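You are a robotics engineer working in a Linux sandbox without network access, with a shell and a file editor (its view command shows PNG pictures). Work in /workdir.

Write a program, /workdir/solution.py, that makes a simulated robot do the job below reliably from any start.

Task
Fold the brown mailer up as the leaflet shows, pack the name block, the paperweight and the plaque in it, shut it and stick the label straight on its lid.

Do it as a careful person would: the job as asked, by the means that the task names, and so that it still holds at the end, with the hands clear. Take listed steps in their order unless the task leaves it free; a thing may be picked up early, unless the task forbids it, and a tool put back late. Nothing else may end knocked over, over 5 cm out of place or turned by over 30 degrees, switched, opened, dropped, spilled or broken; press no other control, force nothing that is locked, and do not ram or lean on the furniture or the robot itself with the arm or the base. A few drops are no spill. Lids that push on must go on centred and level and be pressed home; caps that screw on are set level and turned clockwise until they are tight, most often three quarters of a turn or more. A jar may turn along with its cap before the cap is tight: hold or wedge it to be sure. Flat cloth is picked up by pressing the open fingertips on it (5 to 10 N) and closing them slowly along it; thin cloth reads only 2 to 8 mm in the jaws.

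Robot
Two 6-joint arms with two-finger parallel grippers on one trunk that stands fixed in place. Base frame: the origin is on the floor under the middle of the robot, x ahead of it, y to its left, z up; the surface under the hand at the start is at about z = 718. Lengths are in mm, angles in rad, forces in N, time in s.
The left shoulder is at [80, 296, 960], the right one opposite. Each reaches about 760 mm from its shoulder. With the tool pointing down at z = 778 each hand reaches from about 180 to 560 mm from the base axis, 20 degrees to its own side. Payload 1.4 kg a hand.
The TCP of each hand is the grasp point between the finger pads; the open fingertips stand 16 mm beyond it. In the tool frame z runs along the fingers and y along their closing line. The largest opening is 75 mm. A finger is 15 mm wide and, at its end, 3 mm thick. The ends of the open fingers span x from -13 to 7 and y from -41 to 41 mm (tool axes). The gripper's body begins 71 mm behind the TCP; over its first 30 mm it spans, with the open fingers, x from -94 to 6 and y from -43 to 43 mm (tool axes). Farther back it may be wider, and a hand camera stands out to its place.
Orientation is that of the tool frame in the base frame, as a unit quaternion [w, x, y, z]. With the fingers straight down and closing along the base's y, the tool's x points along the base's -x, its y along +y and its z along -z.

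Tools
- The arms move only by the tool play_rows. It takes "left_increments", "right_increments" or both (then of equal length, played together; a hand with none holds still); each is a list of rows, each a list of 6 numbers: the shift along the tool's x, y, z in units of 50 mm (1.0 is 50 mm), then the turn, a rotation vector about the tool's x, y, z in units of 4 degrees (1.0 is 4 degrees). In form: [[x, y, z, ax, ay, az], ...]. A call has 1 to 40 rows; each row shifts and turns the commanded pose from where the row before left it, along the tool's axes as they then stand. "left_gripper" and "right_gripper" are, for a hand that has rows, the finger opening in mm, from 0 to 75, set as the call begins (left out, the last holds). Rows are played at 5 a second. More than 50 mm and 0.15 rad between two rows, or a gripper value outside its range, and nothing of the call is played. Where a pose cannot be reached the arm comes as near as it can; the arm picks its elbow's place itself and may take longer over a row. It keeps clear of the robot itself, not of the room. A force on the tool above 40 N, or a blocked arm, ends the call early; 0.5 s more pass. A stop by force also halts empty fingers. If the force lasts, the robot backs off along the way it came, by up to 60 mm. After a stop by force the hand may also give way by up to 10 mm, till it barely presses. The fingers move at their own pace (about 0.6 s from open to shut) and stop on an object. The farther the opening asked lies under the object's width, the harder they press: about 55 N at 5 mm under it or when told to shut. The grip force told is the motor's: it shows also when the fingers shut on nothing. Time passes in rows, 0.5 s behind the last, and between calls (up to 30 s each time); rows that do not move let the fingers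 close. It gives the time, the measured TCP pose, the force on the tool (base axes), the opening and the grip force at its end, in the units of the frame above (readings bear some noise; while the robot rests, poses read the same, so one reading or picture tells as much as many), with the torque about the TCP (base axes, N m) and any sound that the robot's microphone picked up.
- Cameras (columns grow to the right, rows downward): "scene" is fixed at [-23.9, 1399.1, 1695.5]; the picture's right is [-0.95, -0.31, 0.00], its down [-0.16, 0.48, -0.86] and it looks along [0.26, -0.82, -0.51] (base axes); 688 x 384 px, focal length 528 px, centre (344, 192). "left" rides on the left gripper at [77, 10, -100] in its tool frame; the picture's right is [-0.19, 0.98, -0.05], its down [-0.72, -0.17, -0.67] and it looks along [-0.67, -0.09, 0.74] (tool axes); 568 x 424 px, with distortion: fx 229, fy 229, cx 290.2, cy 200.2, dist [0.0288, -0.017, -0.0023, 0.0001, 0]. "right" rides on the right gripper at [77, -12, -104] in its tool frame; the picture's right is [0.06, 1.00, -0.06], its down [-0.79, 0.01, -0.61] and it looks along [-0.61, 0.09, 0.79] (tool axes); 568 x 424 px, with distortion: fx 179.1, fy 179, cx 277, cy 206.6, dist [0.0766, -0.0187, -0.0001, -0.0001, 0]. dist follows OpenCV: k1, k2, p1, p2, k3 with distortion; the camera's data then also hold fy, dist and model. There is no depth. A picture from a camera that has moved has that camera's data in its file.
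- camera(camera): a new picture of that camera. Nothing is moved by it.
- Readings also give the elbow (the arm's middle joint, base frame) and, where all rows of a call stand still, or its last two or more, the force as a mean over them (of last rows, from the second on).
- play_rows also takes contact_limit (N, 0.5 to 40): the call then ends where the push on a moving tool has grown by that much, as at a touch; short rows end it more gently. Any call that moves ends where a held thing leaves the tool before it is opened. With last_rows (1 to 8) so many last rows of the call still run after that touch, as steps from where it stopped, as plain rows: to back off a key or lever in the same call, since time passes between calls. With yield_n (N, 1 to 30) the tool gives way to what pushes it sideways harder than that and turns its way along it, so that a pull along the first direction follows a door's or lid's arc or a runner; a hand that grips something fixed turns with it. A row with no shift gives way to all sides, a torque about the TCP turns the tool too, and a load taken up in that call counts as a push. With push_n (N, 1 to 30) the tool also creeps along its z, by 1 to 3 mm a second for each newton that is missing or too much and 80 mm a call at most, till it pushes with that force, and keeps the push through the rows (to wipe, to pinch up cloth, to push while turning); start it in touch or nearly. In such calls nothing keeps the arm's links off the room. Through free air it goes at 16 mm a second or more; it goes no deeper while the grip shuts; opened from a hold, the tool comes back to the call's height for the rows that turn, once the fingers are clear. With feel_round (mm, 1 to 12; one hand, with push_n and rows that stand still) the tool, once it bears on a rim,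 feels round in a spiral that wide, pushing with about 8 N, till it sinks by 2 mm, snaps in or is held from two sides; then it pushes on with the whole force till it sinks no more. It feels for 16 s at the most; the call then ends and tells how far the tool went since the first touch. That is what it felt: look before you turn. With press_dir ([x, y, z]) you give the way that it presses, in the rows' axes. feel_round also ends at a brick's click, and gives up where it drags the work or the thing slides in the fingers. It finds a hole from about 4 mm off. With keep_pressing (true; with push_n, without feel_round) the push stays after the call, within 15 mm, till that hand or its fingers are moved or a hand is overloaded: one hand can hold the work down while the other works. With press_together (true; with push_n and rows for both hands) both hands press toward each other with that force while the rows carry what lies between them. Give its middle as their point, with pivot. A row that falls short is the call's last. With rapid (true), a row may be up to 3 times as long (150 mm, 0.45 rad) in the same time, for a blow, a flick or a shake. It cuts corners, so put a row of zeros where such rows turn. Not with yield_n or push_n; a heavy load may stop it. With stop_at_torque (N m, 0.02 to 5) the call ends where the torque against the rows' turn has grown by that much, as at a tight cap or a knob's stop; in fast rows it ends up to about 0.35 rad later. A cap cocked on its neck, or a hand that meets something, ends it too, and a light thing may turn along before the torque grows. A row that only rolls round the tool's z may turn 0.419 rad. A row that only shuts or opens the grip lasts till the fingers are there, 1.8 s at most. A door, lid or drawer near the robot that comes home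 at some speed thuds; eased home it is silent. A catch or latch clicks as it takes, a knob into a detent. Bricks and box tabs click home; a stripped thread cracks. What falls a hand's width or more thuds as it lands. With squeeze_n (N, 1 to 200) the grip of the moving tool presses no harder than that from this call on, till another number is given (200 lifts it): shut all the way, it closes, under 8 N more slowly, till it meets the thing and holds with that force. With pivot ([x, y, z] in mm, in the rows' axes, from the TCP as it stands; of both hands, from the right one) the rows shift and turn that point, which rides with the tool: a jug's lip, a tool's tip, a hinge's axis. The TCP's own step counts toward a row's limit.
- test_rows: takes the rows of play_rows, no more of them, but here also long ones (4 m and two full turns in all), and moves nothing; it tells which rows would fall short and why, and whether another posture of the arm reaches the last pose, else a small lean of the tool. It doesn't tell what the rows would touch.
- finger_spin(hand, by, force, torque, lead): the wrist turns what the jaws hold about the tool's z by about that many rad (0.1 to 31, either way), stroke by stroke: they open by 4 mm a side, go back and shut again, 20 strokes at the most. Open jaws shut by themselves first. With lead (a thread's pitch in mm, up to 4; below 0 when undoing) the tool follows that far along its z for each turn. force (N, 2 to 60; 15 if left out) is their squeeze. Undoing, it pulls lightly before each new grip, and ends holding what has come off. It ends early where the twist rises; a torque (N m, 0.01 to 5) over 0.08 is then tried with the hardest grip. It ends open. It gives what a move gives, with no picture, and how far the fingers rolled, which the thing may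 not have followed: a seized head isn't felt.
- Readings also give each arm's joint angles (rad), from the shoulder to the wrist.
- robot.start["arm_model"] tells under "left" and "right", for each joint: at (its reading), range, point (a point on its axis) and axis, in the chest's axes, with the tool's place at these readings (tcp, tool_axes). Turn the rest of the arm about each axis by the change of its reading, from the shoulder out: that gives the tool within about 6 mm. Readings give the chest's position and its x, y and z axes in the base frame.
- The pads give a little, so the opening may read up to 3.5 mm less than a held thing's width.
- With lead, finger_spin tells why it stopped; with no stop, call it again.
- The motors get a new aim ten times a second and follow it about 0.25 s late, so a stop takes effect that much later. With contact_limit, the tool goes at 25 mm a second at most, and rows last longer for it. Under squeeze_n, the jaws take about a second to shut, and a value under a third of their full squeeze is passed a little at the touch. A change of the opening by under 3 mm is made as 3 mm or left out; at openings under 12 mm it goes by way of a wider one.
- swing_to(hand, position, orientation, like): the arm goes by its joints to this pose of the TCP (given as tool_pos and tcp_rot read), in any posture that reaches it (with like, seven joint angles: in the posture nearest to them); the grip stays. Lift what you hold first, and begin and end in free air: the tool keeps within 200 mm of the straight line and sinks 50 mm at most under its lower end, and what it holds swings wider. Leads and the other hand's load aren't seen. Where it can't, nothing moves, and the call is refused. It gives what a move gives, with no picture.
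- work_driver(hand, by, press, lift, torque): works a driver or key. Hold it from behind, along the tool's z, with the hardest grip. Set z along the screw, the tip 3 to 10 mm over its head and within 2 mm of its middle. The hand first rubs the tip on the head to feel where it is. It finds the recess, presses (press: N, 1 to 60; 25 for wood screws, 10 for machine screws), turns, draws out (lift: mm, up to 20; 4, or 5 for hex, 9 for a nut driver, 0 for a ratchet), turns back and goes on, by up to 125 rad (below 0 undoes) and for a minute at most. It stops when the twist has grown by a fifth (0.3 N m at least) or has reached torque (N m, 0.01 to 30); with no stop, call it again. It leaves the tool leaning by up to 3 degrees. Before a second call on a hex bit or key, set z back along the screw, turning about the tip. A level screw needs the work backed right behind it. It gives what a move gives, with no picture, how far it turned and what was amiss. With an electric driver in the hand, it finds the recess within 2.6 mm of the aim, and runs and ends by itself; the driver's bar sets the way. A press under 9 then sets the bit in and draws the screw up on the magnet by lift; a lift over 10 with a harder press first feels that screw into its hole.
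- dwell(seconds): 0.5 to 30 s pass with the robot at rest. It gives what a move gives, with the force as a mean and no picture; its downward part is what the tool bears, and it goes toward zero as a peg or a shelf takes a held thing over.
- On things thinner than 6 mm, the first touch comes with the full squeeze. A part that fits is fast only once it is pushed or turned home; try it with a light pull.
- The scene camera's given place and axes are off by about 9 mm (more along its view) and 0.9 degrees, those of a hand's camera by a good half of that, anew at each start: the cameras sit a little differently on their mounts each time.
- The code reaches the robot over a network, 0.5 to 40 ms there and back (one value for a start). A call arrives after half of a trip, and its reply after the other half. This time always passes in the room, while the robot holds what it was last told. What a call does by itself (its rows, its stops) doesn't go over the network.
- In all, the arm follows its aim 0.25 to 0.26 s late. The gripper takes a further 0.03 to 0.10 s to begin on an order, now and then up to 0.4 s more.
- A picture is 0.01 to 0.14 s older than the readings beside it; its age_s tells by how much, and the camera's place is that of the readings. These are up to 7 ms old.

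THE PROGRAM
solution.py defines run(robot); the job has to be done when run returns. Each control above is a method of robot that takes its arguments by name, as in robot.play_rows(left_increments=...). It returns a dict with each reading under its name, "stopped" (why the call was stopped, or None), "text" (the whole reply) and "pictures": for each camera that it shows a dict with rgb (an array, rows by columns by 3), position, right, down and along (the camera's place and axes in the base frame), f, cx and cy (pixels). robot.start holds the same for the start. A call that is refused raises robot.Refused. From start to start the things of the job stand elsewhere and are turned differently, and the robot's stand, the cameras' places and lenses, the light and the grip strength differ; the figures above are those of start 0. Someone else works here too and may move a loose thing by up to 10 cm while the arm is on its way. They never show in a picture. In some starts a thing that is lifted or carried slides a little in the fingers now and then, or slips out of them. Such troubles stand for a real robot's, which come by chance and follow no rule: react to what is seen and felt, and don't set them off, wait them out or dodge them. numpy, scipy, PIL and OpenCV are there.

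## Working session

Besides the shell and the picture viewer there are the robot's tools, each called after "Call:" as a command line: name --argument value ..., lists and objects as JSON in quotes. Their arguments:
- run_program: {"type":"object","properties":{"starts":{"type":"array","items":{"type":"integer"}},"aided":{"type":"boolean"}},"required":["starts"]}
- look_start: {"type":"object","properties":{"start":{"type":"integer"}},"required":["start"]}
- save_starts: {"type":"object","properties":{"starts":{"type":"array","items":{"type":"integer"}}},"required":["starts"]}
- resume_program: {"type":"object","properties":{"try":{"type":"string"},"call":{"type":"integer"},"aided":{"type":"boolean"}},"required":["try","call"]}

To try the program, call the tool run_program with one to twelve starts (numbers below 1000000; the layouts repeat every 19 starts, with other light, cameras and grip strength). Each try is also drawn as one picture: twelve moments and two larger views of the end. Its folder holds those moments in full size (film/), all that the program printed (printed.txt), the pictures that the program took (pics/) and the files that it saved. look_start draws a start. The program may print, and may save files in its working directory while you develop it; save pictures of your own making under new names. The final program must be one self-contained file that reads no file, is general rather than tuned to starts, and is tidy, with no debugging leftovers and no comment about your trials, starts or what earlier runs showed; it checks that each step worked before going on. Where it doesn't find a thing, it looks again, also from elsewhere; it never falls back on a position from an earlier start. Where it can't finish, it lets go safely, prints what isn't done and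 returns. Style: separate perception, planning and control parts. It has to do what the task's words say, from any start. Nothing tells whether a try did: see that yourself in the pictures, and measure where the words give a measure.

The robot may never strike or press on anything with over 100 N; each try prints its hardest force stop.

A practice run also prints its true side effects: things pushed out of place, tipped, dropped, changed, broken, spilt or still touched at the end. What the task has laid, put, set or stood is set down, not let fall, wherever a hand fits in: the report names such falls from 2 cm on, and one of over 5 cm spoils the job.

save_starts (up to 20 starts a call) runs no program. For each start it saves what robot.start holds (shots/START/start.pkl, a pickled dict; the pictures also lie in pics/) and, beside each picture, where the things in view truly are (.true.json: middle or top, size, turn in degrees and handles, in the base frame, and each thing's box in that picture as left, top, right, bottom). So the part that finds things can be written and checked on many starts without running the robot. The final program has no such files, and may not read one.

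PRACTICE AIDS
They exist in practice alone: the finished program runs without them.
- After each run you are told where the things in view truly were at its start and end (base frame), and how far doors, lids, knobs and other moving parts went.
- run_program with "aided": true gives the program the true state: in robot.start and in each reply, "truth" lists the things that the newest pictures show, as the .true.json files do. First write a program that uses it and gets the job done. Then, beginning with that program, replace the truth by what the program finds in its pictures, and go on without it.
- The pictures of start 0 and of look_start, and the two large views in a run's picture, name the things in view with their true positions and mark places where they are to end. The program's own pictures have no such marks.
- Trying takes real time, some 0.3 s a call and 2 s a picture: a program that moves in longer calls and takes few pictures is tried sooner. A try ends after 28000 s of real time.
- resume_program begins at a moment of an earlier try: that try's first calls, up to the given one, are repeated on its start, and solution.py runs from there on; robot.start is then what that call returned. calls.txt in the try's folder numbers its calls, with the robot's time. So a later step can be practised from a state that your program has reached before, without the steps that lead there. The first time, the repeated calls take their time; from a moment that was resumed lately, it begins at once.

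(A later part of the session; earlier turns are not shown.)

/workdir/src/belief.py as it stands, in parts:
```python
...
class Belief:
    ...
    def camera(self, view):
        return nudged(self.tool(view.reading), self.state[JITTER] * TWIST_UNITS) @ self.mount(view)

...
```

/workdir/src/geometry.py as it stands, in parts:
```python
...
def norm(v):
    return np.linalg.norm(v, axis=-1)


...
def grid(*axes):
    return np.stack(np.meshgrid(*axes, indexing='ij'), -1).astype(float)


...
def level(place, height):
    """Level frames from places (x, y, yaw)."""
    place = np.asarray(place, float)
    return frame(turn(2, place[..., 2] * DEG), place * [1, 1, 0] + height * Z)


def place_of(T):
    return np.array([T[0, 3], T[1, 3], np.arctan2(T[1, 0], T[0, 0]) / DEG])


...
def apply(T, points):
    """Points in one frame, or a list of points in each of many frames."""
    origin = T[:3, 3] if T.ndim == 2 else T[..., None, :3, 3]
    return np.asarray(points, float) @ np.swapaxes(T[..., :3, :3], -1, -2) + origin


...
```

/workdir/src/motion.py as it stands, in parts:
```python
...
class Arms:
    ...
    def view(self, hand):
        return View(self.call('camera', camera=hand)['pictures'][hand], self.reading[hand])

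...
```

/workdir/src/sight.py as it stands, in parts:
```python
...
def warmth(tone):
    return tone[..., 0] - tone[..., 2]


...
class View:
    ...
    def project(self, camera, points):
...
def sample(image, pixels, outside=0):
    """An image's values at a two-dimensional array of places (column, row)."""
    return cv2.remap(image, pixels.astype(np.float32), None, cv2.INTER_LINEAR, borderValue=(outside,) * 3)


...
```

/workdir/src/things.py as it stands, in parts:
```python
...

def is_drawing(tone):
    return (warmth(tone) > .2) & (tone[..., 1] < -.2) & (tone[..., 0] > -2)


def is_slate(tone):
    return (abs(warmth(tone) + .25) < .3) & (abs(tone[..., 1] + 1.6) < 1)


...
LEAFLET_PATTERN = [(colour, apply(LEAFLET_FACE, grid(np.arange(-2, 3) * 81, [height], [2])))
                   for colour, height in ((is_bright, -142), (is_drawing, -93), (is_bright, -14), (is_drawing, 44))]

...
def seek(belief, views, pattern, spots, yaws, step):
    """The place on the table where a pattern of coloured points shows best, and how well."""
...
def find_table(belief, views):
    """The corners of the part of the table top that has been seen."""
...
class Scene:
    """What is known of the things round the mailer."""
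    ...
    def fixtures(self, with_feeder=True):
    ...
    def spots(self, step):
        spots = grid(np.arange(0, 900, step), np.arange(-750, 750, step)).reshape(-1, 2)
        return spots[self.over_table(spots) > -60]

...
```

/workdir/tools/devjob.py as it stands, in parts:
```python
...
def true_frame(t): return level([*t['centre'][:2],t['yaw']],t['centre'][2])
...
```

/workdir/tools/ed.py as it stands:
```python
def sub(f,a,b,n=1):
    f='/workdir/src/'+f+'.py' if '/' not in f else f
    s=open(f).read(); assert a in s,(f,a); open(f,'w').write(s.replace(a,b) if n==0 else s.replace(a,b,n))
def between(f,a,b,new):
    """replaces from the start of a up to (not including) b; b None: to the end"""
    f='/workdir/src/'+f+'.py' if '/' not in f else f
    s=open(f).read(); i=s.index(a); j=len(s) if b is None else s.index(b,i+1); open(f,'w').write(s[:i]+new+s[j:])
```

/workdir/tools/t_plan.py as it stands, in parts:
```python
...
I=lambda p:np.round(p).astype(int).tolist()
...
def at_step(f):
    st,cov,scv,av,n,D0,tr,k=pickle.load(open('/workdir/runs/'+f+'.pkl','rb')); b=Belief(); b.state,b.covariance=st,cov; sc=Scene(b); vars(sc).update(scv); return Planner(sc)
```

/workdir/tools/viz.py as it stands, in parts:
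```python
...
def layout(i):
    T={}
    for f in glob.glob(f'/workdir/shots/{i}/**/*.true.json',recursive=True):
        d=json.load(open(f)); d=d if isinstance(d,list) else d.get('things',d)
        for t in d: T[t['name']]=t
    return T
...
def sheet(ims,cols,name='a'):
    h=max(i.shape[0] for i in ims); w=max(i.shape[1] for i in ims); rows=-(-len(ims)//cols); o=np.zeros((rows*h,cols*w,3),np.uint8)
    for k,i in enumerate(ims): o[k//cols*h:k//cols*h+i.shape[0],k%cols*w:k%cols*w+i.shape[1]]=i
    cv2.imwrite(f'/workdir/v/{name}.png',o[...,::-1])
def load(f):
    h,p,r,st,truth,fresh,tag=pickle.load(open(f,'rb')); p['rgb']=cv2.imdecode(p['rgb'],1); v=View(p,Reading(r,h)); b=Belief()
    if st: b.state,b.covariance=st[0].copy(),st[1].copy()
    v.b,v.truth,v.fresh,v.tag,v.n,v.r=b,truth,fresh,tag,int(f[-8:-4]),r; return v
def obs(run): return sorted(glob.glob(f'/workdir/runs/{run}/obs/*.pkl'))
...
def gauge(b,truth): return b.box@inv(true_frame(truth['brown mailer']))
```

```bash
cd /workdir; cat tools/devjob.py tools/harness.py tools/viz.py tools/t_plan.py tools/l.py tools/f.sh tools/ed.py
```

```text
"""development only: runs the job with logging; AID replaces the inspection's result by the truth"""
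import sys; sys.path.insert(0,'/workdir/tools')
from harness import *
from job import *
import traceback
I=lambda p:str(np.round(p).astype(int).tolist()).replace(' ','')
AB={n:''.join(w[0] for w in n.split()) for n in HINGES}
def true_frame(t): return level([*t['centre'][:2],t['yaw']],t['centre'][2])
def main(robot,AID=True,resume=None,until=None,patch=None,most=None,split=()):
    spy=Spy(robot); job=Job(spy); b=spy.belief=job.belief; eyes,arms,sc=job.eyes,job.arms,job.scene; D={'G':np.eye(4),'last':{}}; t0=time.time(); out=[]
    def tangles(): return {n:spy.truth[n]['now'] for n in HINGES if n in spy.truth}
    def tbox(): return D['G']@true_frame(spy.truth['brown mailer'])
    def err():
        if 'brown mailer' not in spy.truth: return ''
        e=place_of(inv(tbox())@b.box); a=tangles()
        return f"err{I(np.r_[e,b.box[2,3]-tbox()[2,3]])} "+' '.join(f'{AB[n]}{b.angles[n]-a[n]:+.0f}' for n in a if abs(b.angles[n]-a[n])>4)
    def state():
        a=tangles() or b.angles; m=spy.truth.get('brown mailer'); o=' '.join(f'{AB[n]}{v:.0f}' for n,v in a.items() if abs(v-D['last'].get(n,0))>1.5); D['last'].update({n:v for n,v in a.items() if abs(v-D['last'].get(n,0))>1.5})
        return (I([*m['centre'][:2],m['yaw']])+(f" tilt{m['tilt']}" if m['tilt'] else '') if m else I(b.state[PLACE]))+' '+o
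    def wrapm(obj,name,pre=None,post=None):
        f=getattr(obj,name)
        def g(*a,**k):
            if pre: pre(*a,**k)
            try: r=f(*a,**k)
            except Setback as e:
                if not hasattr(e,'seen'): e.seen=1; spy.log('!!',spy.n,str(e)[:60],'@',' '.join(f'{x.name}:{x.lineno}' for x in traceback.extract_tb(e.__traceback__)[1:] if x.name not in('g','act','go','play'))); out.append(f'!{spy.n} {str(e)[:40]}')
                raise
            if post: post(r,*a,**k)
            return r
        setattr(obj,name,g)
    def tag(t): return lambda *a,**k: setattr(spy,'tag',t+' '+job.steps[0].name)
    def truth_in():
        T=tbox(); b.reset(PLACE,place_of(T),(1.5,1.5,.5))
        for n,v in tangles().items(): b.reset([FOLDS[HINGES.index(n)]],v,1 if abs(v)>1 else .1)
    def inspected(r,*a,**k):
        e='' if AID else err()
        if AID: truth_in()
        spy.log('  =',spy.n,f"t{spy.r['clock']:.0f}",state(),e)
    def surveyed(r):
        if 'brown mailer' in spy.truth: D['G']=b.box@inv(true_frame(spy.truth['brown mailer']))
        spy.log('survey',spy.n,state(),I(b.state[PLACE]),'feeder',I(sc.feeder),*[n[:3]+I(p)+ierr(n) for n,p in sc.items.items()])
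    def ierr(n):
        if n not in spy.truth: return ''
        e=sc.items[n]-place_of(D['G']@true_frame(spy.truth[n])); e[2]=wrap(e[2],180)*(n!='paperweight'); return 'e'+I(e)
    def inbox(n):
        if n not in spy.truth: return ''
        T=inv(true_frame(spy.truth['brown mailer']))@true_frame(spy.truth[n]); return f"{n[:3]}{I(np.r_[T[:3,3],place_of(T)[2],spy.truth[n]['tilt']])}"
    def save(step):
        pickle.dump((b.state,b.covariance,{k:v for k,v in vars(sc).items() if k!='belief'},{k:getattr(arms,k) for k in('command','goal','lag')},len(job.steps),D,spy.truth,spy.n),open(f'at{spy.n}.pkl','wb'))
        spy.log('STEP',22-len(job.steps),step.name,'@',spy.n); out.append(f'{22-len(job.steps)}')
        if until and until in step.name: raise KeyboardInterrupt
    def desc(way): return ' + '.join(f"{r.hand[0]}{r.mirror:+d} {r.action.__name__}{[a for a in r.arguments if np.isscalar(a)]} r{r.risk}" for r in way)
    wrapm(eyes,'inspect',tag('inspect'),inspected); wrapm(eyes,'survey',tag('survey'),surveyed)
    wrapm(eyes,'glance',tag('glance'),lambda r,h:spy.log('   glance',spy.n,h[0],r,err()))
    wrapm(eyes,'locate_item',tag('item')); wrapm(eyes,'locate_label',tag('label'))
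    wrapm(eyes,'spot_item',None,lambda r,n,*a:spy.log('   spot',spy.n,n,r,I(sc.items[n]),ierr(n)))
    wrapm(job,'complete',save); wrapm(job,'advance'); wrapm(job,'fold',lambda w,s:(spy.log('  fold',spy.n,desc(w)),out.append('.')))
    wrapm(job,'stick_label',lambda w,s:spy.log('  label',spy.n,desc(w)))
    wrapm(job,'carry',lambda n,p,pl,d:spy.log('  carry',spy.n,n,p.hand[0],I(pl),'>',I(place_of(d))),lambda r,n,*a:spy.log('   put',spy.n,inbox(n)))
    wrapm(job.planner,'best_handle',None,lambda r,p,t:(spy.log('  move',spy.n,desc([r[1]]),I(r[1].arguments[0]),I(r[2][-1]),f'{len(r[2])}/{len(p)}'),out.append('m')))
    def after(name,kw):
        m=spy.truth.get('brown mailer'); M=inv(tbox()) if m else inv(b.box); a=tangles(); o=''
        for h in HANDS:
            if h+'_increments' in kw:
                r=Reading(spy.r,h); tip=apply(M@b.tool(r),fingertip()); o+=f" {h[0]}{I(tip)} d{I(tip-apply(M@arms.goal[h].pose,fingertip()))} F{I(M[:3,:3]@r.force)} g{r.gap:.0f}"
        cur={**a,**({'x':m['centre'][0],'y':m['centre'][1],'yaw':m['yaw'],'tilt':m['tilt']} if m else {})}; L=D.setdefault('fine',{})
        ch={n:v for n,v in cur.items() if abs(v-L.get(n,0))>1.5}; L.update(ch)
        print(spy.n,name[:2],o,*[f'{AB.get(n,n)}{v:.0f}' for n,v in ch.items()],file=fine,flush=True)
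    fine=open('fine.txt','w'); spy.after=after
    if most:
        import job as J; J.MOST_TRIES=most
    play0=arms.play
    def play(stops,step=25,hold=0,**o):
        names=[f.name for f in traceback.extract_stack()]
        if not any(n in split for n in names[-3:]): return play0(stops,step,hold,**o)
        k=max(1,len(stops)//4)
        for i in range(0,len(stops),k): play0(stops[i:i+k],step,hold*(i+k>=len(stops)),**o)
    arms.play=play
    if patch: patch(job,spy,locals())
    try:
        if resume:
            st,cov,scv,av,n,D0,tr,spy.n=pickle.load(open('/workdir/runs/'+resume+'.pkl','rb')); b.state,b.covariance=st,cov; vars(sc).update(scv); vars(arms).update(av); D.update(D0); spy.truth={**tr,**spy.truth}
            job.peelings=job.planner.peelings(); job.steps=job_steps(job.peelings)[-n:]
            while job.steps: job.complete(job.steps[0]); del job.steps[0]
        else: job.do()
        job.steps=[Step('end',*[0]*4)]; out.append('DONE')
    except Setback as e: out.append(f'STOP {e}')
    except KeyboardInterrupt: pass
    except Exception: spy.log(traceback.format_exc()); out.append('CRASH '+traceback.format_exc()[-300:])
    for h in HANDS:
        with suppress(Setback): arms.park(h)
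    D['last']={}; end=' '.join([state(),*map(inbox,[*ITEMS,'label'])]); spy.log('END',' '.join(out),end,f"n{spy.n} sim{spy.r['clock']:.0f} real{time.time()-t0:.0f}")
"""development only: logs calls, saves observations"""
import sys,pickle,os,time,json; sys.path.insert(0,'/workdir/src')
import numpy as np,cv2
np.set_printoptions(precision=1,suppress=True,linewidth=200)
SHORT={'front wall':'front','back wall':'back','lid':'lid','tuck flap':'tuck'}
for a in ('left ','right '):
    for u,w in {'front ear':'front ear','back ear':'back ear','lid wing':'wing','outer wall':'outer','wall top':'top','inner wall':'inner'}.items(): SHORT[a+u]=a+w
def tight(o): return ' '.join(o.replace('. ',' ').replace('.]',']').split()).replace('[ ','[').replace(' ]',']').replace('-0 ','0 ')
class Spy:
    def __init__(s,robot,n=0):
        s.robot=robot; s.start=s.r=robot.start; s.Refused=robot.Refused; s.n=n; s.truth={}; s.fresh={}; s.note(s.r); s.tag=''; s.belief=None; s.f=open('log.txt','w'); os.makedirs('obs',exist_ok=True)
    def log(s,*a): print(tight(' '.join(map(str,a))),file=s.f,flush=True)
    def note(s,r):
        if 'truth' in r: s.fresh={SHORT.get(t['name'][13:],t['name']):t for t in r['truth']}; s.truth.update(s.fresh)
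    def __getattr__(s,name):
        def f(**kw):
            s.n+=1; r=getattr(s.robot,name)(**kw); s.note(r)
            if 'clock' in r: s.r={k:v for k,v in r.items() if k not in('pictures','truth','text')}
            for l in r['text'].split('\n'):
                if not l.startswith(('clock','left_','right_','chest','taken','left joints','right joints','stops so far')): s.log('>',s.n,l[:200])
            if name=='camera':
                h=kw['camera']; p=dict(r['pictures'][h]); p['rgb']=cv2.imencode('.jpg',np.asarray(p['rgb']),[cv2.IMWRITE_JPEG_QUALITY,98,cv2.IMWRITE_JPEG_SAMPLING_FACTOR,0x111111])[1]
                b=s.belief and (s.belief.state,s.belief.covariance)
                pickle.dump((h,p,s.r,b,s.truth,list(s.fresh),s.tag),open('obs/%04d.pkl'%s.n,'wb'))
            elif getattr(s.__dict__.get('after'),'__call__',None): s.after(name,kw)
            return r
        return f
import sys,pickle,glob,time,json; sys.path.insert(0,'/workdir/src')
from belief import *
np.set_printoptions(precision=1,suppress=True,linewidth=200)
def layout(i):
    T={}
    for f in glob.glob(f'/workdir/shots/{i}/**/*.true.json',recursive=True):
        d=json.load(open(f)); d=d if isinstance(d,list) else d.get('things',d)
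        for t in d: T[t['name']]=t
    return T
def draw(b,v,k=1.,text='',all=False):
    im=cv2.resize(v.rgb.astype(np.uint8),None,fx=k,fy=k,interpolation=cv2.INTER_CUBIC)
    e=outline(v,b.camera(v),panel_frames(b.box,b.angles))
    for p,o in zip(e.pixel,e.on_card): 
        x,y=np.round((p+.5)*k-.5).astype(int); im[y:y+2,x:x+2]=(255,0,0) if o else (0,0,255)
    im=np.ascontiguousarray(im[::-1,::-1]); cv2.putText(im,text,(3,16),0,.55,(255,0,0),2); return im
def sheet(ims,cols,name='a'):
    h=max(i.shape[0] for i in ims); w=max(i.shape[1] for i in ims); rows=-(-len(ims)//cols); o=np.zeros((rows*h,cols*w,3),np.uint8)
    for k,i in enumerate(ims): o[k//cols*h:k//cols*h+i.shape[0],k%cols*w:k%cols*w+i.shape[1]]=i
    cv2.imwrite(f'/workdir/v/{name}.png',o[...,::-1])
def load(f):
    h,p,r,st,truth,fresh,tag=pickle.load(open(f,'rb')); p['rgb']=cv2.imdecode(p['rgb'],1); v=View(p,Reading(r,h)); b=Belief()
    if st: b.state,b.covariance=st[0].copy(),st[1].copy()
    v.b,v.truth,v.fresh,v.tag,v.n,v.r=b,truth,fresh,tag,int(f[-8:-4]),r; return v
def obs(run): return sorted(glob.glob(f'/workdir/runs/{run}/obs/*.pkl'))
SURVEYS=[d.split('/')[-1] for d in sorted(glob.glob('/workdir/runs/08[01]_start*'))]
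def true_frame(t): return level([*t['centre'][:2],t['yaw']],t['centre'][2])
def gauge(b,truth): return b.box@inv(true_frame(truth['brown mailer']))
import sys,os; sys.path.insert(0,'/workdir/tools')
from viz import *
from planner import *
def scene(run):
    f=f'/tmp/scene_{run}.pkl'
    if os.path.exists(f): return pickle.load(open(f,'rb'))
    V=[load(f) for f in obs(run)[:19]]; sc=Scene(V[18].b); sc.find_fixtures(V[:8]); [sc.find_item(n,V[:8]) for n in ITEMS]; pickle.dump(sc,open(f,'wb')); return sc
PX=lambda p:np.c_[(700-p[:,1])/3.5,(900-p[:,0])/3.5].astype(np.int32)
def poly(im,S,c):
    for T,h in S: cv2.polylines(im,[cv2.convexHull(PX(apply(T,grid(*[(-1,1)]*3).reshape(-1,3)*h)))],True,c)
def base(sc):
    im=np.full((240,400,3),255,np.uint8); cv2.polylines(im,[PX(sc.table)],True,(0,0,0)); poly(im,sc.fixtures()+sc.item_solids(),(90,90,90)); return im
I=lambda p:np.round(p).astype(int).tolist()
if __name__=='__main__':
  ims=[]
  for run in ((SURVEYS+['082_start46'])[int(sys.argv[1])::2] if len(sys.argv[1])==1 else [r for r in SURVEYS if r[-2:] in sys.argv[1:]]):
    sc=scene(run); b=sc.belief; P=Planner(sc); pe=P.peelings(); S=job_steps(pe); im=base(sc); t=time.time(); o=run[4:]+f' peel{len(pe)}'; cols=iter([(255,0,0),(0,160,0),(0,0,255),(200,0,200)]*5)
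    def dots(c):
        for p in PX(apply(b.box,folded(panel_frames(np.eye(4),b.angles),EDGE_PANEL,EDGE_POINT)[EDGE_BEYOND<0])): im[p[1]:p[1]+1,p[0]:p[0]+1]=c
    def park(n,later,paths):
        global o
        pk=P.best_parking(n,later,paths or [b.state[PLACE][None]])
        if pk is None:
            o+=f' ({n[:3]} blocked)'
            for m in sorted(sc.items,key=lambda m:norm((sc.items[m]-sc.items[n])[:2]))[1:]:
                k=P.best_parking(m,opts(packing_step(m).ways),paths or [b.state[PLACE][None]])
                if k: sc.items[m]=k[2]
                pk=P.best_parking(n,later,paths or [b.state[PLACE][None]])
                if pk: break
            else: raise Setback('unreachable')
        sc.items[n]=pk[2]; o+=f' {n[:2]}'; poly(im,sc.item_solids(),(0,200,200))
    opts=lambda ways:[r for r, in ways]
    dots((200,150,0))
    try:
      for i,s in enumerate(S):
        for k in range(5):
            w=P.best_way(s.ways,Counter())
            if w: break
            paths=P.itinerary(S[i:]); nn,h,part=P.best_handle(paths[0],Counter()); h=handles(b.angles)[nn]
            for n in P.items_in_the_way([h.role],part): park(n,opts(packing_step(n).ways),paths)
            o+=f' |{i}:{I(part[-1])}'; b.state[PLACE]=part[-1]; dots(next(cols))
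        if s.subject in ITEMS:
            e=P.way_eases(s.ways,b.angles,b.box[None])[:,0]; op=opts([w for w,x in zip(s.ways,e) if x>0])
            if not P.best_pick(s.subject,op): o+=' re'; park(s.subject,op,[]); assert P.best_pick(s.subject,op)
            del sc.items[s.subject]
        else:
            for n in P.items_in_the_way(w,b.state[PLACE][None]): o+=f' s{i}'; park(n,opts(packing_step(n).ways),P.itinerary(S[i:]))
        if s.subject=='label': o+=f' L{w[1].arguments}'
        for n,a in s.result.items(): b.state[FOLDS[HINGES.index(n)]]=a
    except Setback as e: o+=' !!'+str(e)
    print(o.replace(', ',','),round(time.time()-t),flush=True); ims.append(im)
  pickle.dump(ims,open(f'/tmp/ims{sys.argv[1]}.pkl','wb'))
def why(P,role,ang,place,h=None,solids=None):
    o=level(place,P.belief.box[2,3] if h is None else h); out=[]
    for key,gap in rehearse(role,ang):
        T,f=placed(key,o,role.mirror); q,m=inverse(role.hand,T); c,r=balls(role.hand,q,gap); d=clearance(c[:,None],r[:,None],solids or P.scene.fixtures())
        j=np.minimum(q-LIMITS[0],LIMITS[1]-q)
        if m<.1 or d.min()<12: out.append(f'{I(apply(key.pose,fingertip()))} m{m:.2f} j{j.argmin() if j.min()<=m else "S"} c{d.min():.0f} b{d.argmin()}')
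    return out
def at_step(f):
    st,cov,scv,av,n,D0,tr,k=pickle.load(open('/workdir/runs/'+f+'.pkl','rb')); b=Belief(); b.state,b.covariance=st,cov; sc=Scene(b); vars(sc).update(scv); return Planner(sc)
import sys,glob,re
lo=int(sys.argv[2]) if len(sys.argv)>2 else 0
for d in sorted(glob.glob('/workdir/runs/'+sys.argv[1]+'*')):
    o='== '+d.split('/')[-1]; last=None; step=0
    for l in open(d+'/log.txt'):
        l=l.strip()
        if l.startswith('STEP'): step=int(l.split()[1])
        if step<lo or l.startswith(('glance','spot','END','survey')): continue
        if l.startswith('STEP'): o+=f'\nS{step}@{l.split()[-1]}'; continue
        l=re.sub(r'^fold (\d+) (\S+) \w+(\[.*?\]) r\d+( \+ \S+ \w+\[.*\] (r\d+))?',lambda m:f'F{m[1]} {m[2]}{m[3]}{m[5] or ""}'.replace("'front'",'').replace("'back'",'').replace(', ',','),l)
        l=re.sub(r'^move (\d+) (\S+) (\w)\S+.* r\d+ (\S+) (\S+) .*',r'M\1 \2\4>\5',l)
        l=re.sub(r'stopped in row (\d+) \((\w)\w+ hand\): the force.* at (\d+ N).*',r'\2 row\1 \3',l); l=re.sub(r'a move ended early.*@','early @',l); l=re.sub(r'(fold|expect|advance|move_mailer):\d+ ?','',l)
        l=re.sub(r'the (\w)\w+ (\w+) leant on something, up to',r'\1 \2',l); l=l.replace('the finger slipped off the edge','slip')
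        l=re.sub(r'^= \d+ t\d+ ','=',l)
        if l.startswith('='):
            p=l.split()[0]
            if p==last: l='='+l[len(p):]
            last=p
        key=re.sub(r'\d+','',l)
        if l[0] in '!>' and key in re.sub(r'\d+','',o[-250:]) or l=='=' and o.endswith('='): continue
        o+=' '+l[:90]
    print(o)
#!/bin/bash
# f.sh run from to
awk -v a=$2 -v b=$3 '$1>=a && $1<=b' /workdir/runs/$1/fine.txt | sed 's/ pl  / /'
def sub(f,a,b,n=1):
    f='/workdir/src/'+f+'.py' if '/' not in f else f
    s=open(f).read(); assert a in s,(f,a); open(f,'w').write(s.replace(a,b) if n==0 else s.replace(a,b,n))
def between(f,a,b,new):
    """replaces from the start of a up to (not including) b; b None: to the end"""
    f='/workdir/src/'+f+'.py' if '/' not in f else f
    s=open(f).read(); i=s.index(a); j=len(s) if b is None else s.index(b,i+1); open(f,'w').write(s[:i]+new+s[j:])
```

View /workdir/start0/pics/000_scene.png

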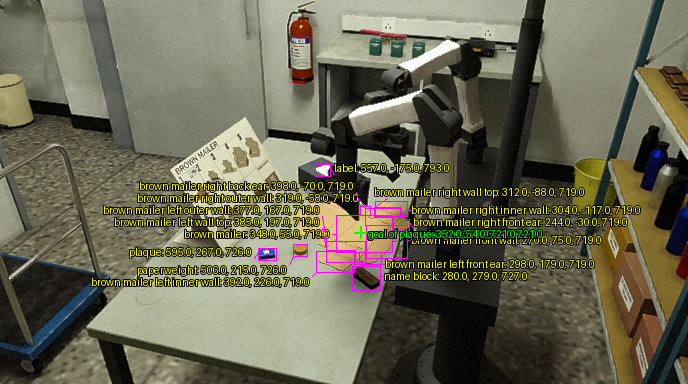

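```bash
cd /workdir; ls runs | tail -30; ls runs/087_start48; python tools/l.py 087 | cut -c1-420; cat solution.py
```

```text
081_start52
081_start54
081_start56
082_start38
082_start43
082_start46
082_start48
083_start38
083_start46
084_start38
085_start38
085_start39
085_start41
085_start42
085_start43
085_start45
085_start46
085_start48
086_start41
086_start43
086_start45
086_start46
087_start38
087_start41
087_start43
087_start45
087_start46
087_start48
088_start46
089_start46
at105.pkl
at174.pkl
at235.pkl
at272.pkl
at292.pkl
at312.pkl
at332.pkl
at385.pkl
at44.pkl
calls.txt
film
film.png
fine.txt
log.txt
obs
pics
printed.txt
solution.py
== 087_start38
S0@136 F136 r+1[30]r0 > 162 l forearm 11 N =[363,89,-162] b84 l-18 rbe-11 lbe-11
S1@171 M171 l-1[115,0]>[460,-40,-120] =[412,-2,-148] b78 M187 r+1[115,0]>[460,-40,-130] =[455,-39,-133] F200 l-1[30]r1 =[456,-39,-133] f89 rfe-19 lfe-19
S2@221 M221 l-1[30,-54,27]>[380,0,-90] =[379,1,-90] f86 F239 r+1[]r0 =[380,1,-90] f83 rfe89
S3@259 !! 259 there is no room to fold the right back ear @ itinerary:157 = !! 355 could not fold the right back ear: there is no room to fold @ complete:46
== 087_start41
S0@77 F77 l-1[30]r0 !! 97 slip @ fold_back:150 pry:112  =[435,-39,-28] F103 l-1[30]r1 = F129 l-1[30]r0 > 153 r forearm 4 N =[433,-39,-26] b82 l-20 rbe-7 lbe-7
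S1@164 M164 l-1[115,0]>[440,140,-50] carry 167 name block l [382,215,95] > [375,500,0] put 186 nam[-292,456,7,26,0] = M190 l-1[115,0]>[460,60,-60] =[446,52,-57] b70 F205 r+1[30]r1 =[447,52,-57] f89 rfe-21 lfe-21
S2@226 M226 l-1[30,-54,27]>[400,120,-90] =[395,119,-90] f86 F243 r+1[]r0 =[396,118,-90] f83 rfe90
S3@263 F263 r+1[]r0 = rbe85
S4@283 F283 l-1[]r0 =[396,117,-90] lfe92
S5@303 F303 l-1[]r0 =[397,118,-90] lbe86
S6@323 F323 r+1[0,44]r0 !! 343 slip @ raise_side:188 pry:112  = F349 r+1[0,50]r0 = F375 r+1[15,50]r0 =[398,128,-91] f82 !! 401 could not raise the right side: the finger slipped off the e @ complete:46
== 087_start43
S0@76 M76 r+1[0,236]>[380,120,-180] =[356,119,-172] F91 r+1[15]r0 > 115 l forearm 11 N = b84 l-14 rbe-12 lbe-12
S1@126 M126 l-1[176,0]>[480,0,-120] =[419,46,-143] b78 M142 r+1[176,0]>[480,0,-120] =[457,12,-120] b76 F156 l-1[30]r1 = f88 rfe-15 lfe-15
S2@177 F177 r+1[]r0 = f83 rfe87
S3@197 F197 r+1[]r0 = b74 rbe89
S4@217 M217 l-1[30,-57,27]>[400,40,-90] carry 220 paperweight l [459,261,354] > [475,400,0] put 238 pap[-349,-186,7,-160,0] = M242 l-1[30,-57,27]>[400,60,-90] =[396,63,-90] f80 F259 l-1[]r0 = lfe91
S5@279 F279 l-1[]r0 = lbe87
S6@299 F299 r+1[0,44]r0 !! 319 slip @ raise_side:188 pry:112  = ro2 F325 r+1[15,50]r0 =[397,64,-90] ro37 rt2
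S7@352 F352 l-1[0,50]r0 =[397,64,-91] ro30 lo3 lt-2 F378 l-1[0,50]r1 =[398,64,-90] lo37 lt1
S8@405 F405 r+1[0,28]r0 > 427 l row2 40 N !! 432 early @ fold_side:212 =[408,56,-92] f84 b92 ro50 rt42 ri56 lo33 F438 r+1[15,28]r0 =[408,58,-92] f88 b85 ro27 ri62 lo30 F469 r+1[0,20]r0 =[412,59,-91] rt35 ri54 !! 500 could not roll the right side in: early @ complete:46
== 087_start45
S0@76 M76 l-1[176,0]>[360,20,-190] =[373,23,-172] M91 r-1[176,0]>[360,20,-190] =[359,27,172] F104 r+1[0]r0 !! 124 slip @ fold_back:150 pry:112  = F130 r+1[0]r1 =[359,42,174] F156 r+1[0]r0 = !! 182 could not fold the back wall: the finger slipped off the edg @ complete:46
== 087_start46
S0@76 F76 r+1[15]r0 =[458,59,168] b84 l-15 rbe-10 lbe-10
S1@111 M111 r+1[115,0]>[480,-20,240] =[493,-35,-135] b69 M128 r+1[176,0]>[480,-20,-120] =[498,-29,-125] F141 l-1[30]r1 =[499,-28,-125] f90 rfe-21 lfe-21
S2@162 F162 r+1[]r0 = f83 rfe84
S3@182 F182 r+1[]r0 = rbe90
S4@202 M202 l-1[30,-57,27]>[420,-20,-110] =[431,-28,-111] f79 F218 l-1[]r0 =[433,-31,-112] f81 b71 lfe93
S5@238 F238 l-1[]r0 =[434,-30,-112] b73 lbe87
S6@258 F258 r+1[0,50]r0 !! 278 slip @ raise_side:188 pry:112  =[434,-31,-112] F284 r+1[0,44]r0 =[434,-30,-112] F310 r+1[0,50]r1 =[435,-28,-112] f79 !! 336 could not raise the right side: the finger slipped off the e @ complete:46
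== 087_start48
S0@105 F105 r+1[30]r1 > 121 l row2 40 N !! 125 early @ fold_back:150 pry:111 =[327,-42,-146] l6 F131 r+1[30]r0 > 139 r forearm 14 N > 139 stopped in row 27 (right hand): the arm was blocked; the commanded pose is now the m !! 141 early @ fold_back:153 reach:145 travel:127 =[327,-43,-146] F147 r+1[30]r2 = b83 l-30 rbe-13 lbe-13
S1@174 M174 l-1[115,0]>[420,-120,-130] carry 177 paperweight r [585,-39,75] > [625,-400,0] > 189 heard: thud, thud put 195 pap[-59,465,6,-89,0] = M199 l-1[115,0]>[420,-120,-130] =[406,-106,-136] b76 F213 l-1[30]r1 =[407,-106,-136] f88 rfe-16 lfe-16
S2@235 M235 l-1[30,-54,27]>[460,-120,-100] =[465,-114,-100] f84 F252 r+1[]r0 = rfe88
S3@272 F272 r+1[]r0 =[466,-114,-100] b72 rbe88
S4@292 F292 l-1[]r0 =[466,-113,-100] f82 lfe93
S5@312 F312 l-1[]r0 = lbe88
S6@332 F332 r+1[0,44]r0 !! 352 slip @ raise_side:188 pry:112  =[466,-114,-100] ro2 F358 r+1[0,38]r0 =[467,-113,-100] ro37
S7@385 M385 l-1[30,-57,27]>[380,-140,-90] =[383,-135,-90] f78 F402 l-1[0,38]r0 = ro30 F428 l-1[15,44]r0 =[383,-137,-89] lo2 F454 l-1[15,38]r0 =[382,-138,-89] lo12 !! 480 could not raise the left side: the finger slipped off the ed @ complete:46
import sys; sys.path.insert(0,'/workdir/tools')
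from devjob import *
import folds
def patch(job,spy,L):
    def edge():
        a=L['tangles'](); return apply(panel_frame('right inner',a),(204.5,0,0))[2]
    def pry(hand,crease,radius,*_):
        lean=12
        def key(z=0,out=0,**load): return crease.key(z/radius/DEG,radius+out,lean,PRY_GAP,**load)
        hand.reach(key(out=9,above=30),PRY_GAP); hand.look()
        touch(hand,key(out=7),7)
        for push,speed,top in ((7,10,20),(7,10,32),(7,10,44),(7,3,44),(4,10,44),(4,3,44),(10,10,44),(10,3,44),(7,0,90)):
            hand.go(key(out=7,down=1),key(push=6,down=3),key(push=13,down=5),hold=1,braced=True)
            hand.go(key(push=3,down=8),key(push=3,down=8),key(push=push,down=4+.4*push),braced=True)
            z0=hand.miss()[2]; o=''
            if speed:
                hand.go(*(key(z,push=push,lift=min(1.5,z/20)) for z in np.r_[-1,0,1,2,np.arange(4,top,speed),top]),braced=True); o=f'{radius*np.sin(top/radius)+hand.miss()[2]-z0:.1f}/{edge():.1f}'
            else:
                for z in np.r_[0,2,np.arange(4,top,8)]: hand.go(key(z,push=7-z/36,lift=min(1.5,z/20)),braced=True); o+=f' {radius*np.sin(z/radius)+hand.miss()[2]-z0:.1f}/{edge():.1f}'
            a=L['tangles'](); o+=str([round(a['right '+n]) for n in('outer','top','inner')])
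            hand.go(key(top*.8),key(15),key(15,10),key(3,10),braced=True)
            spy.log('X',push,speed,top,o,'rest',round(edge(),1))
        raise KeyboardInterrupt
    old=folds.pry
    folds.pry=lambda hand,*a,**k: pry(hand,*a) if isinstance(hand,Hand) else old(hand,*a,**k)
def run(robot): main(robot,resume='087_start46/at258',patch=patch,most=1)
```

```bash
cd /workdir; export OMP_NUM_THREADS=1; grep X runs/089_start46/log.txt; tools/f.sh 087_start48 183 196; cat > /tmp/a.py <<'E'
import sys; sys.path.insert(0,'/workdir/tools')
from t_plan import *
P=at_step('087_start48/at174'); sc=P.scene; print(sc.leaflet,sc.feeder,sc.items, sc.belief.table)
st=pickle.load(open('/workdir/runs/087_start48/at174.pkl','rb')); 
for k,t in st[6].items():
    if k not in HINGES: print(k,{a:b for a,b in t.items() if a in('centre','yaw','size','tilt')})
V=[load(f) for f in obs('087_start48')[:8]]
ims=[]
for v in V:
    im=v.rgb.astype(np.uint8).copy()
    for T,h in sc.fixtures()[3:]:
        for p in v.project(sc.belief.camera(v),apply(T,grid(np.linspace(-1,1,9),np.linspace(-1,1,9),[1]).reshape(-1,3)*h)): cv2.circle(im,tuple(p.astype(int).tolist()),2,(255,0,0),-1)
    ims.append(cv2.resize(im[::-1,::-1],None,fx=.6,fy=.6))
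sheet(ims,4)
E
python /tmp/a.py
```

```text
X 7 10 20 22.5/21.1[4, 6, 6] rest 0.9
X 7 10 32 32.8/31.5[6, 10, 10] rest 0.4
X 7 10 44 44.7/43.4[10, 12, 12] rest 1.2
X 7 3 44 44.3/43.6[10, 13, 13] rest -0.0
X 4 10 44 46.8/0.2[0, 0, 0] rest 0.2
X 4 3 44 44.0/0.0[0, 0, 0] rest 0.0
X 10 10 44 48.4/45.7[0, 30, 20] rest 15.8
X 10 3 44 49.7/71.3[22, 22, 13] rest 19.2
X 7 0 90 2.3/35.5 6.0/39.4 9.8/42.8 17.6/48.1 26.2/52.1 34.2/55.3 40.7/59.6 47.5/63.2 55.1/66.5 60.8/69.2 66.4/73.0 72.5/77.3 78.0/80.7[29, 21, 12] rest 18.6
183 r[-215,144,-2] d[1,-1,-3] F[4,-1,8] g70
184 r[-218,143,5] d[-1,-2,0] F[-5,2,-2] g70
185 r[-216,144,4] d[1,-1,0] F[-4,1,-1] g39
186 r[-213,143,25] d[4,-1,-4] F[3,-2,-3] g39
187 r[-51,454,23] d[4,-6,-7] F[0,-3,-1] g39
188 r[-52,456,17] d[3,-4,-3] F[0,0,1] g39
189 r[-53,458,2] d[3,-1,-2] F[2,-4,6] g39
190 r[-52,459,2] d[3,-1,-2] F[2,-2,5] g39
191 r[-54,459,4] d[2,0,-1] F[2,-4,0] g39
192 r[-54,459,3] d[2,0,-2] F[-3,2,-1] g54
193 r[-54,459,28] d[2,0,-2] F[-2,2,-3] g54
194 r[-54,459,28] d[2,0,-2] F[-2,2,-2] g54
195 r[-37,448,86] d[2,0,-2] F[-3,3,-2] g54
196 l[15,-9,144] d[0,2,1] F[0,-5,-1] g74
[586.7 210.  -23. ] [ 232. -470. -123.] {'name block': array([328. , 164.7, 144. ]), 'plaque': array([450.7, 135.3,  54. ]), 'paperweight': array([581.3, -40.7,  27. ])} 726.0707914427868
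brown mailer {'centre': [327.0, -43.0, 727.0], 'size': [176.0, 107.0, 3.0], 'yaw': -146.0, 'tilt': 0}
name block {'centre': [330.0, 171.0, 734.0], 'size': [86.0, 34.0, 18.0], 'yaw': -35.0, 'tilt': 0}
brown mailer inside {'size': [132.0, 80.0], 'yaw': -146.0}
paperweight {'centre': [588.0, -34.0, 733.0], 'size': [42.0, 42.0, 16.0], 'yaw': -159.0, 'tilt': 0}
plaque {'centre': [451.0, 144.0, 733.0], 'size': [50.0, 34.0, 16.0], 'yaw': 52.0, 'tilt': 0}
label {'centre': [234.0, -475.0, 801.0], 'size': [60.0, 80.0, 0.0], 'yaw': -115.0, 'tilt': 0}
label feeder {'centre': [273.0, -493.0, 763.0], 'size': [120.0, 118.0, 75.0], 'yaw': -115.0, 'tilt': 0}
leaflet {'centre': [602.0, -383.0, 858.0], 'size': [420.0, 193.0, 265.0], 'yaw': -125.0, 'tilt': 0}
```

View /workdir/v/a.png

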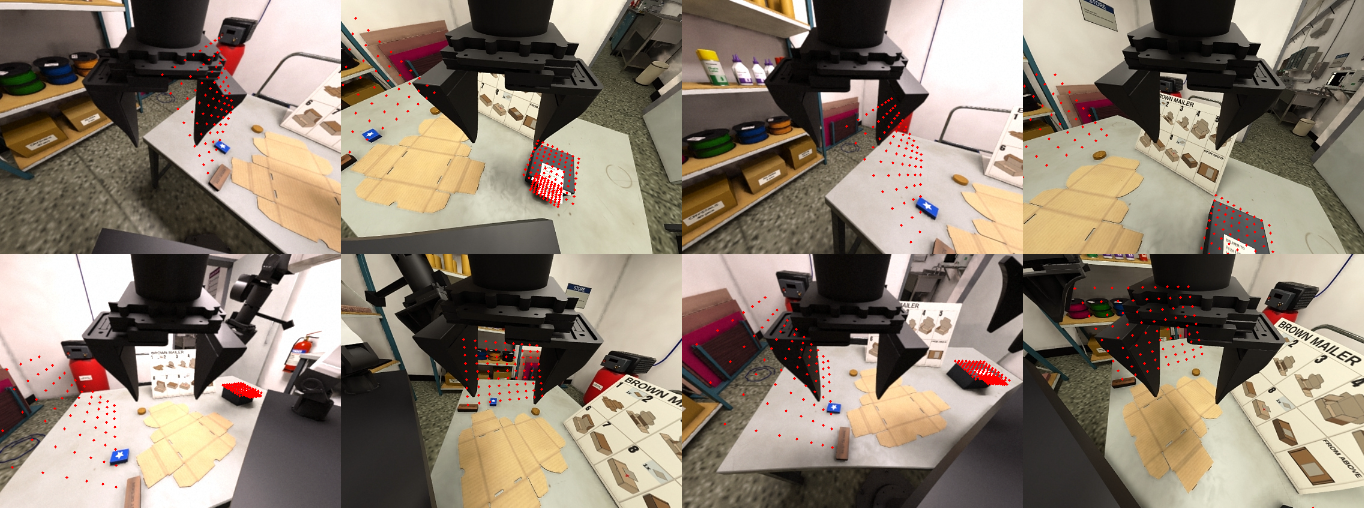

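```bash
cd /workdir; export OMP_NUM_THREADS=1; cat > tools/t_fix.py <<'E'
import sys; sys.path.insert(0,'/workdir/tools')
from t_plan import *
import things
seen=set(); RUNS=[]
for d in sorted(glob.glob('/workdir/runs/*_start*'))[::-1]:
    r=d.split('/')[-1]; o=obs(r)
    if int(r[:3])>=80 and len(o)>=19 and o[0].endswith(('0004.pkl','0005.pkl')) and r[4:] not in seen: seen.add(r[4:]); RUNS.append(r)
def survey(run):
    V=[load(f) for f in obs(run)[:8]]; v=load(obs(run)[18]); return V,v.b,(v.truth or layout(int(run[9:])%19))
if __name__=='__main__':
  for run in sorted(RUNS,key=lambda r:int(r[9:])):
    V,b,tr=survey(run); sc=Scene(b); sc.table=find_table(b,V); t=time.time()
    p,s=seek(b,V,LEAFLET_PATTERN,sc.spots(20),np.arange(-160,-19,10),20); L=tr.get('leaflet')
    tp=np.r_[L['centre'][:2],L['yaw']]; p2,s2=seek(b,V,LEAFLET_PATTERN,tp[None,:2],tp[2:],20)
    sp=sc.spots(20); p3,s3=seek(b,V,LEAFLET_PATTERN,sp[norm(sp-tp[:2])>200],np.arange(-160,-19,10),20)
    print(run,I(tp),I(p-tp),f'{s:.2f} true {s2:.2f} false {s3:.2f}',flush=True)
E
python tools/t_fix.py
```

```text
Traceback (most recent call last):
  File "/workdir/tools/t_fix.py", line 14, in <module>
    tp=np.r_[L['centre'][:2],L['yaw']]; p2,s2=seek(b,V,LEAFLET_PATTERN,tp[None,:2],tp[2:],20)
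             ~^^^^^^^^^^
TypeError: 'NoneType' object is not subscriptable
```

```bash
cd /workdir; export OMP_NUM_THREADS=1; sed -i "s/(v.truth or layout(int(run\[9:\])%19))/{**layout(int(run[9:])%19),**v.truth}/" tools/t_fix.py; python - <<'E'
import sys; sys.path.insert(0,'/workdir/tools')
from t_fix import *
for run in sorted(RUNS,key=lambda r:int(r[9:])):
    V,b,tr=survey(run); print(run,'leaflet' in tr,len(load(obs(run)[18]).truth))
for i in range(19):
    L=[layout(k).get('leaflet') for k in (i,i+19)]; print(i,[(I(l['centre']),l['yaw']) for l in L if l])
E
```

```text
087_start38 False 23
085_start39 False 23
081_start40 False 23
087_start41 True 24
085_start42 False 23
087_start43 False 23
081_start44 True 24
087_start45 True 24
087_start46 False 23
081_start47 True 24
087_start48 True 24
081_start50 False 20
081_start51 True 24
081_start52 False 23
081_start54 False 23
081_start56 False 23
0 []
1 []
2 []
3 []
4 []
5 []
6 []
7 []
8 []
9 [([502, -465, 846], -128.0)]
10 []
11 []
12 []
13 []
14 []
15 []
16 []
17 []
18 []
```

```bash
cd /workdir; export OMP_NUM_THREADS=1; cat > /tmp/a.py <<'E'
import sys; sys.path.insert(0,'/workdir/tools')
from t_fix import *
def printed(view):
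    g=view.tone[...,1].astype(np.float32)
    paper=cv2.morphologyEx(g,cv2.MORPH_CLOSE,np.ones((9,9)))
    ink=(paper>-.5)&(paper-g>.45)
    return cv2.GaussianBlur(ink.astype(np.float32),(0,0),9)
ims=[]
for run,ks in (('087_start48',(3,4,6,7)),('087_start43',(4,5,6,7))):
    V,b,tr=survey(run)
    for k in ks: ims.append(cv2.resize(V[k].rgb.astype(np.uint8)[::-1,::-1],None,fx=.55,fy=.55))
    for k in ks: ims.append(cv2.resize(np.dstack([np.clip(printed(V[k])*2000,0,255).astype(np.uint8)]*3)[::-1,::-1],None,fx=.55,fy=.55))
sheet(ims,4)
E
python /tmp/a.py
```

```text
(no output)
```

View /workdir/v/a.png

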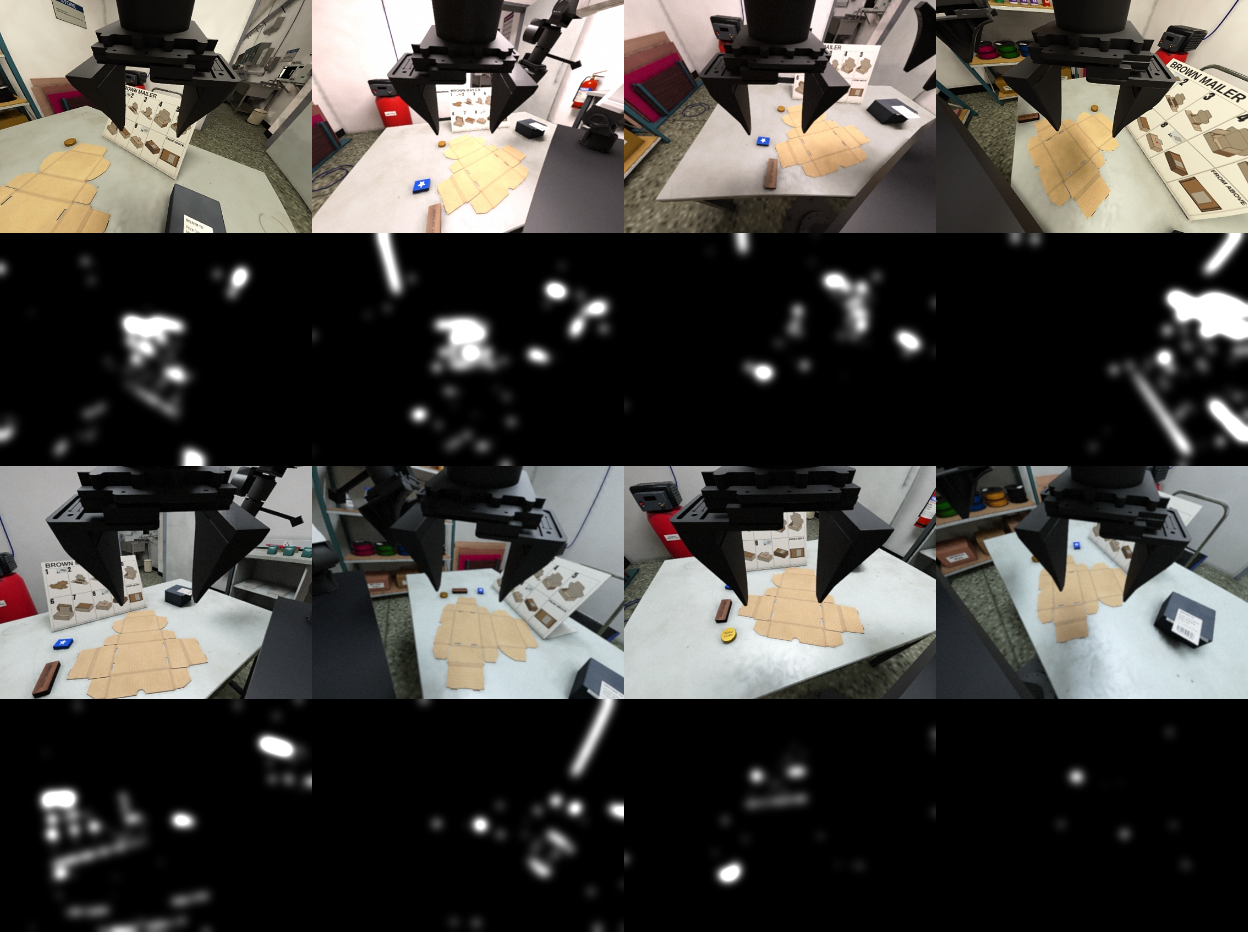

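```bash
cd /workdir; export OMP_NUM_THREADS=1; cat > /tmp/a.py <<'E'
import sys; sys.path.insert(0,'/workdir/tools')
from t_fix import *
ims=[]
for run in ('087_start48','087_start41','081_start44','087_start45','081_start47','081_start51'):
    V,b,tr=survey(run); L=tr['leaflet']; T=level(place_of(gauge(b,tr)@true_frame(L)),b.table)@LEAFLET_FACE
    G=grid(np.arange(-230,230,1.2),np.arange(190,-190,-1.2),[2])[:,:,0].swapaxes(0,1); S=[]
    for v in V:
        im=sample(v.rgb,v.project(b.camera(v),apply(T,G))); S.append((np.mean(im.mean(-1)>70),im))
    ims.append(max(S,key=lambda s:s[0])[1].astype(np.uint8))
    for c,p in LEAFLET_PATTERN:
        for x,y,_ in apply(inv(LEAFLET_FACE),p.reshape(-1,3)): cv2.circle(ims[-1],(int((x+230)/1.2),int((190-y)/1.2)),2,(255,0,0),-1)
sheet(ims,3)
E
python /tmp/a.py
```

```text
(no output)
```

View /workdir/v/a.png

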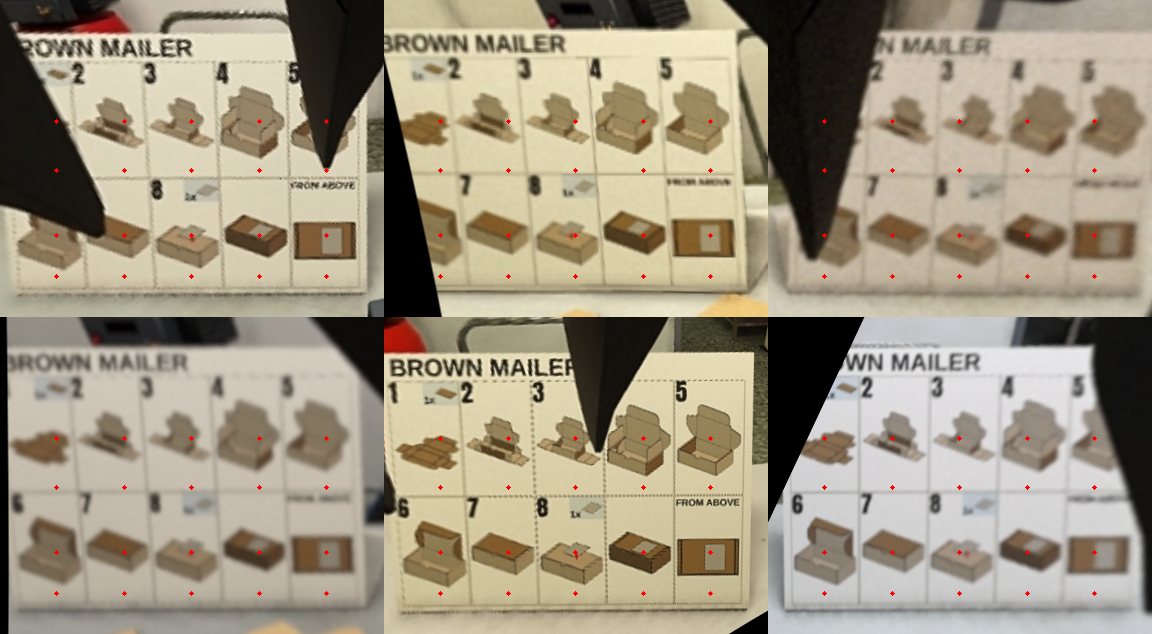

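```bash
cd /workdir; export OMP_NUM_THREADS=1; cat > /tmp/e.py <<'E'
import sys; sys.path.insert(0,'/workdir/tools')
from ed import *
between('things','def is_drawing','def is_slate','''def shade(tone):
    """How much darker each pixel is than its brightest surroundings."""
    return ndimage.black_tophat(tone[..., 2], 45)


def is_paper(tone):
    return (shade(tone) < .25) & (tone[..., 1] > -.7)


def is_drawing(tone):
    return (shade(tone) > .45) & (warmth(tone) > .2) & (tone[..., 2] + shade(tone) > -.7) & (tone[..., 0] > -2)


''')
sub('things','''((is_bright, -142), (is_drawing, -93), (is_bright, -14), (is_drawing, 44))''','''((is_paper, -142), (is_drawing, -93), (is_paper, -14), (is_drawing, 40))''')
between('/workdir/tools/t_fix.py',"if __name__",None,'''if __name__=='__main__':
  for run in sorted(RUNS,key=lambda r:int(r[9:])):
    V,b,tr=survey(run); sc=Scene(b); sc.table=find_table(b,V); sp=sc.spots(20); o=run
    for pat,sp,yaws,step,n in((LEAFLET_PATTERN,sp,np.arange(-160,-19,10),20,'leaflet'),(FEEDER_PATTERN,sc.spots(12),np.arange(-180,180,15),12,'label')):
        p,s=seek(b,V,pat,sp,yaws,step); L=tr.get(n); p3,s3=seek(b,V,pat,sp[norm(sp-p[:2])>200],yaws,step)
        o+=f" {I(p)} {I(p-place_of(gauge(b,tr)@true_frame(L))) if L else ''} {s:.2f}/{s3:.2f} |"
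    print(o,flush=True)
''')
E
python /tmp/e.py; python tools/t_fix.py
```

```text
087_start38 [807, 103, -94]  1.73/0.35 | [556, -170, -117] [-3, 7, 1] 4.17/1.16 |
085_start39 [700, 137, -89]  2.23/0.47 | [352, -406, -87] [-2, 3, 1] 3.91/0.51 |
081_start40 [727, 130, -79]  1.65/0.43 | [360, -126, -48] [2, 5, -5] 2.97/1.07 |
087_start41 [773, 97, -99] [10, 16, -1] 3.37/0.61 | [476, -302, -69] [-9, 2, -7] 2.62/0.37 |
085_start42 [807, 130, -79]  1.95/0.51 | [516, -122, -102] [-4, 3, -1] 3.92/1.37 |
087_start43 [807, -3, -110]  2.24/0.30 | [504, -354, -87] [-6, 3, 0] 3.79/0.38 |
081_start44 [660, -177, -103] [-2, 9, -1] 1.81/0.33 | [328, -442, -69] [-10, 2, 2] 3.16/0.60 |
087_start45 [713, 97, -87] [-4, 9, 0] 3.58/0.72 | [488, -302, -93] [0, 4, -1] 3.92/0.53 |
087_start46 [780, 137, -79]  1.49/0.41 | [540, -254, -78] [-5, 0, -1] 2.96/0.55 |
081_start47 [507, -450, -129] [11, 15, -1] 1.09/0.16 | [112, -498, -108] [12, 3, 4] 0.98/0.63 |
087_start48 [600, -363, -126] [9, 22, 0] 1.05/0.17 | [232, -470, -120] [3, 9, -5] 2.25/0.62 |
081_start50 [840, 77, -96]  1.80/0.65 | [496, -258, -57] [-3, 2, 0] 2.78/0.55 |
081_start51 [693, 217, -74] [-3, 8, 0] 2.09/0.32 | [388, -190, -93] [1, 6, -3] 4.00/0.56 |
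081_start52 [787, 130, -79]  2.11/0.38 | [564, -246, -45] [-5, 1, 4] 2.77/0.57 |
081_start54 [840, -43, -93]  1.76/0.39 | [456, -410, -108] [-7, 7, 2] 2.61/0.79 |
081_start56 [753, 50, -90]  3.72/0.45 | [520, -278, -123] [-2, 7, -2] 3.18/0.70 |
```

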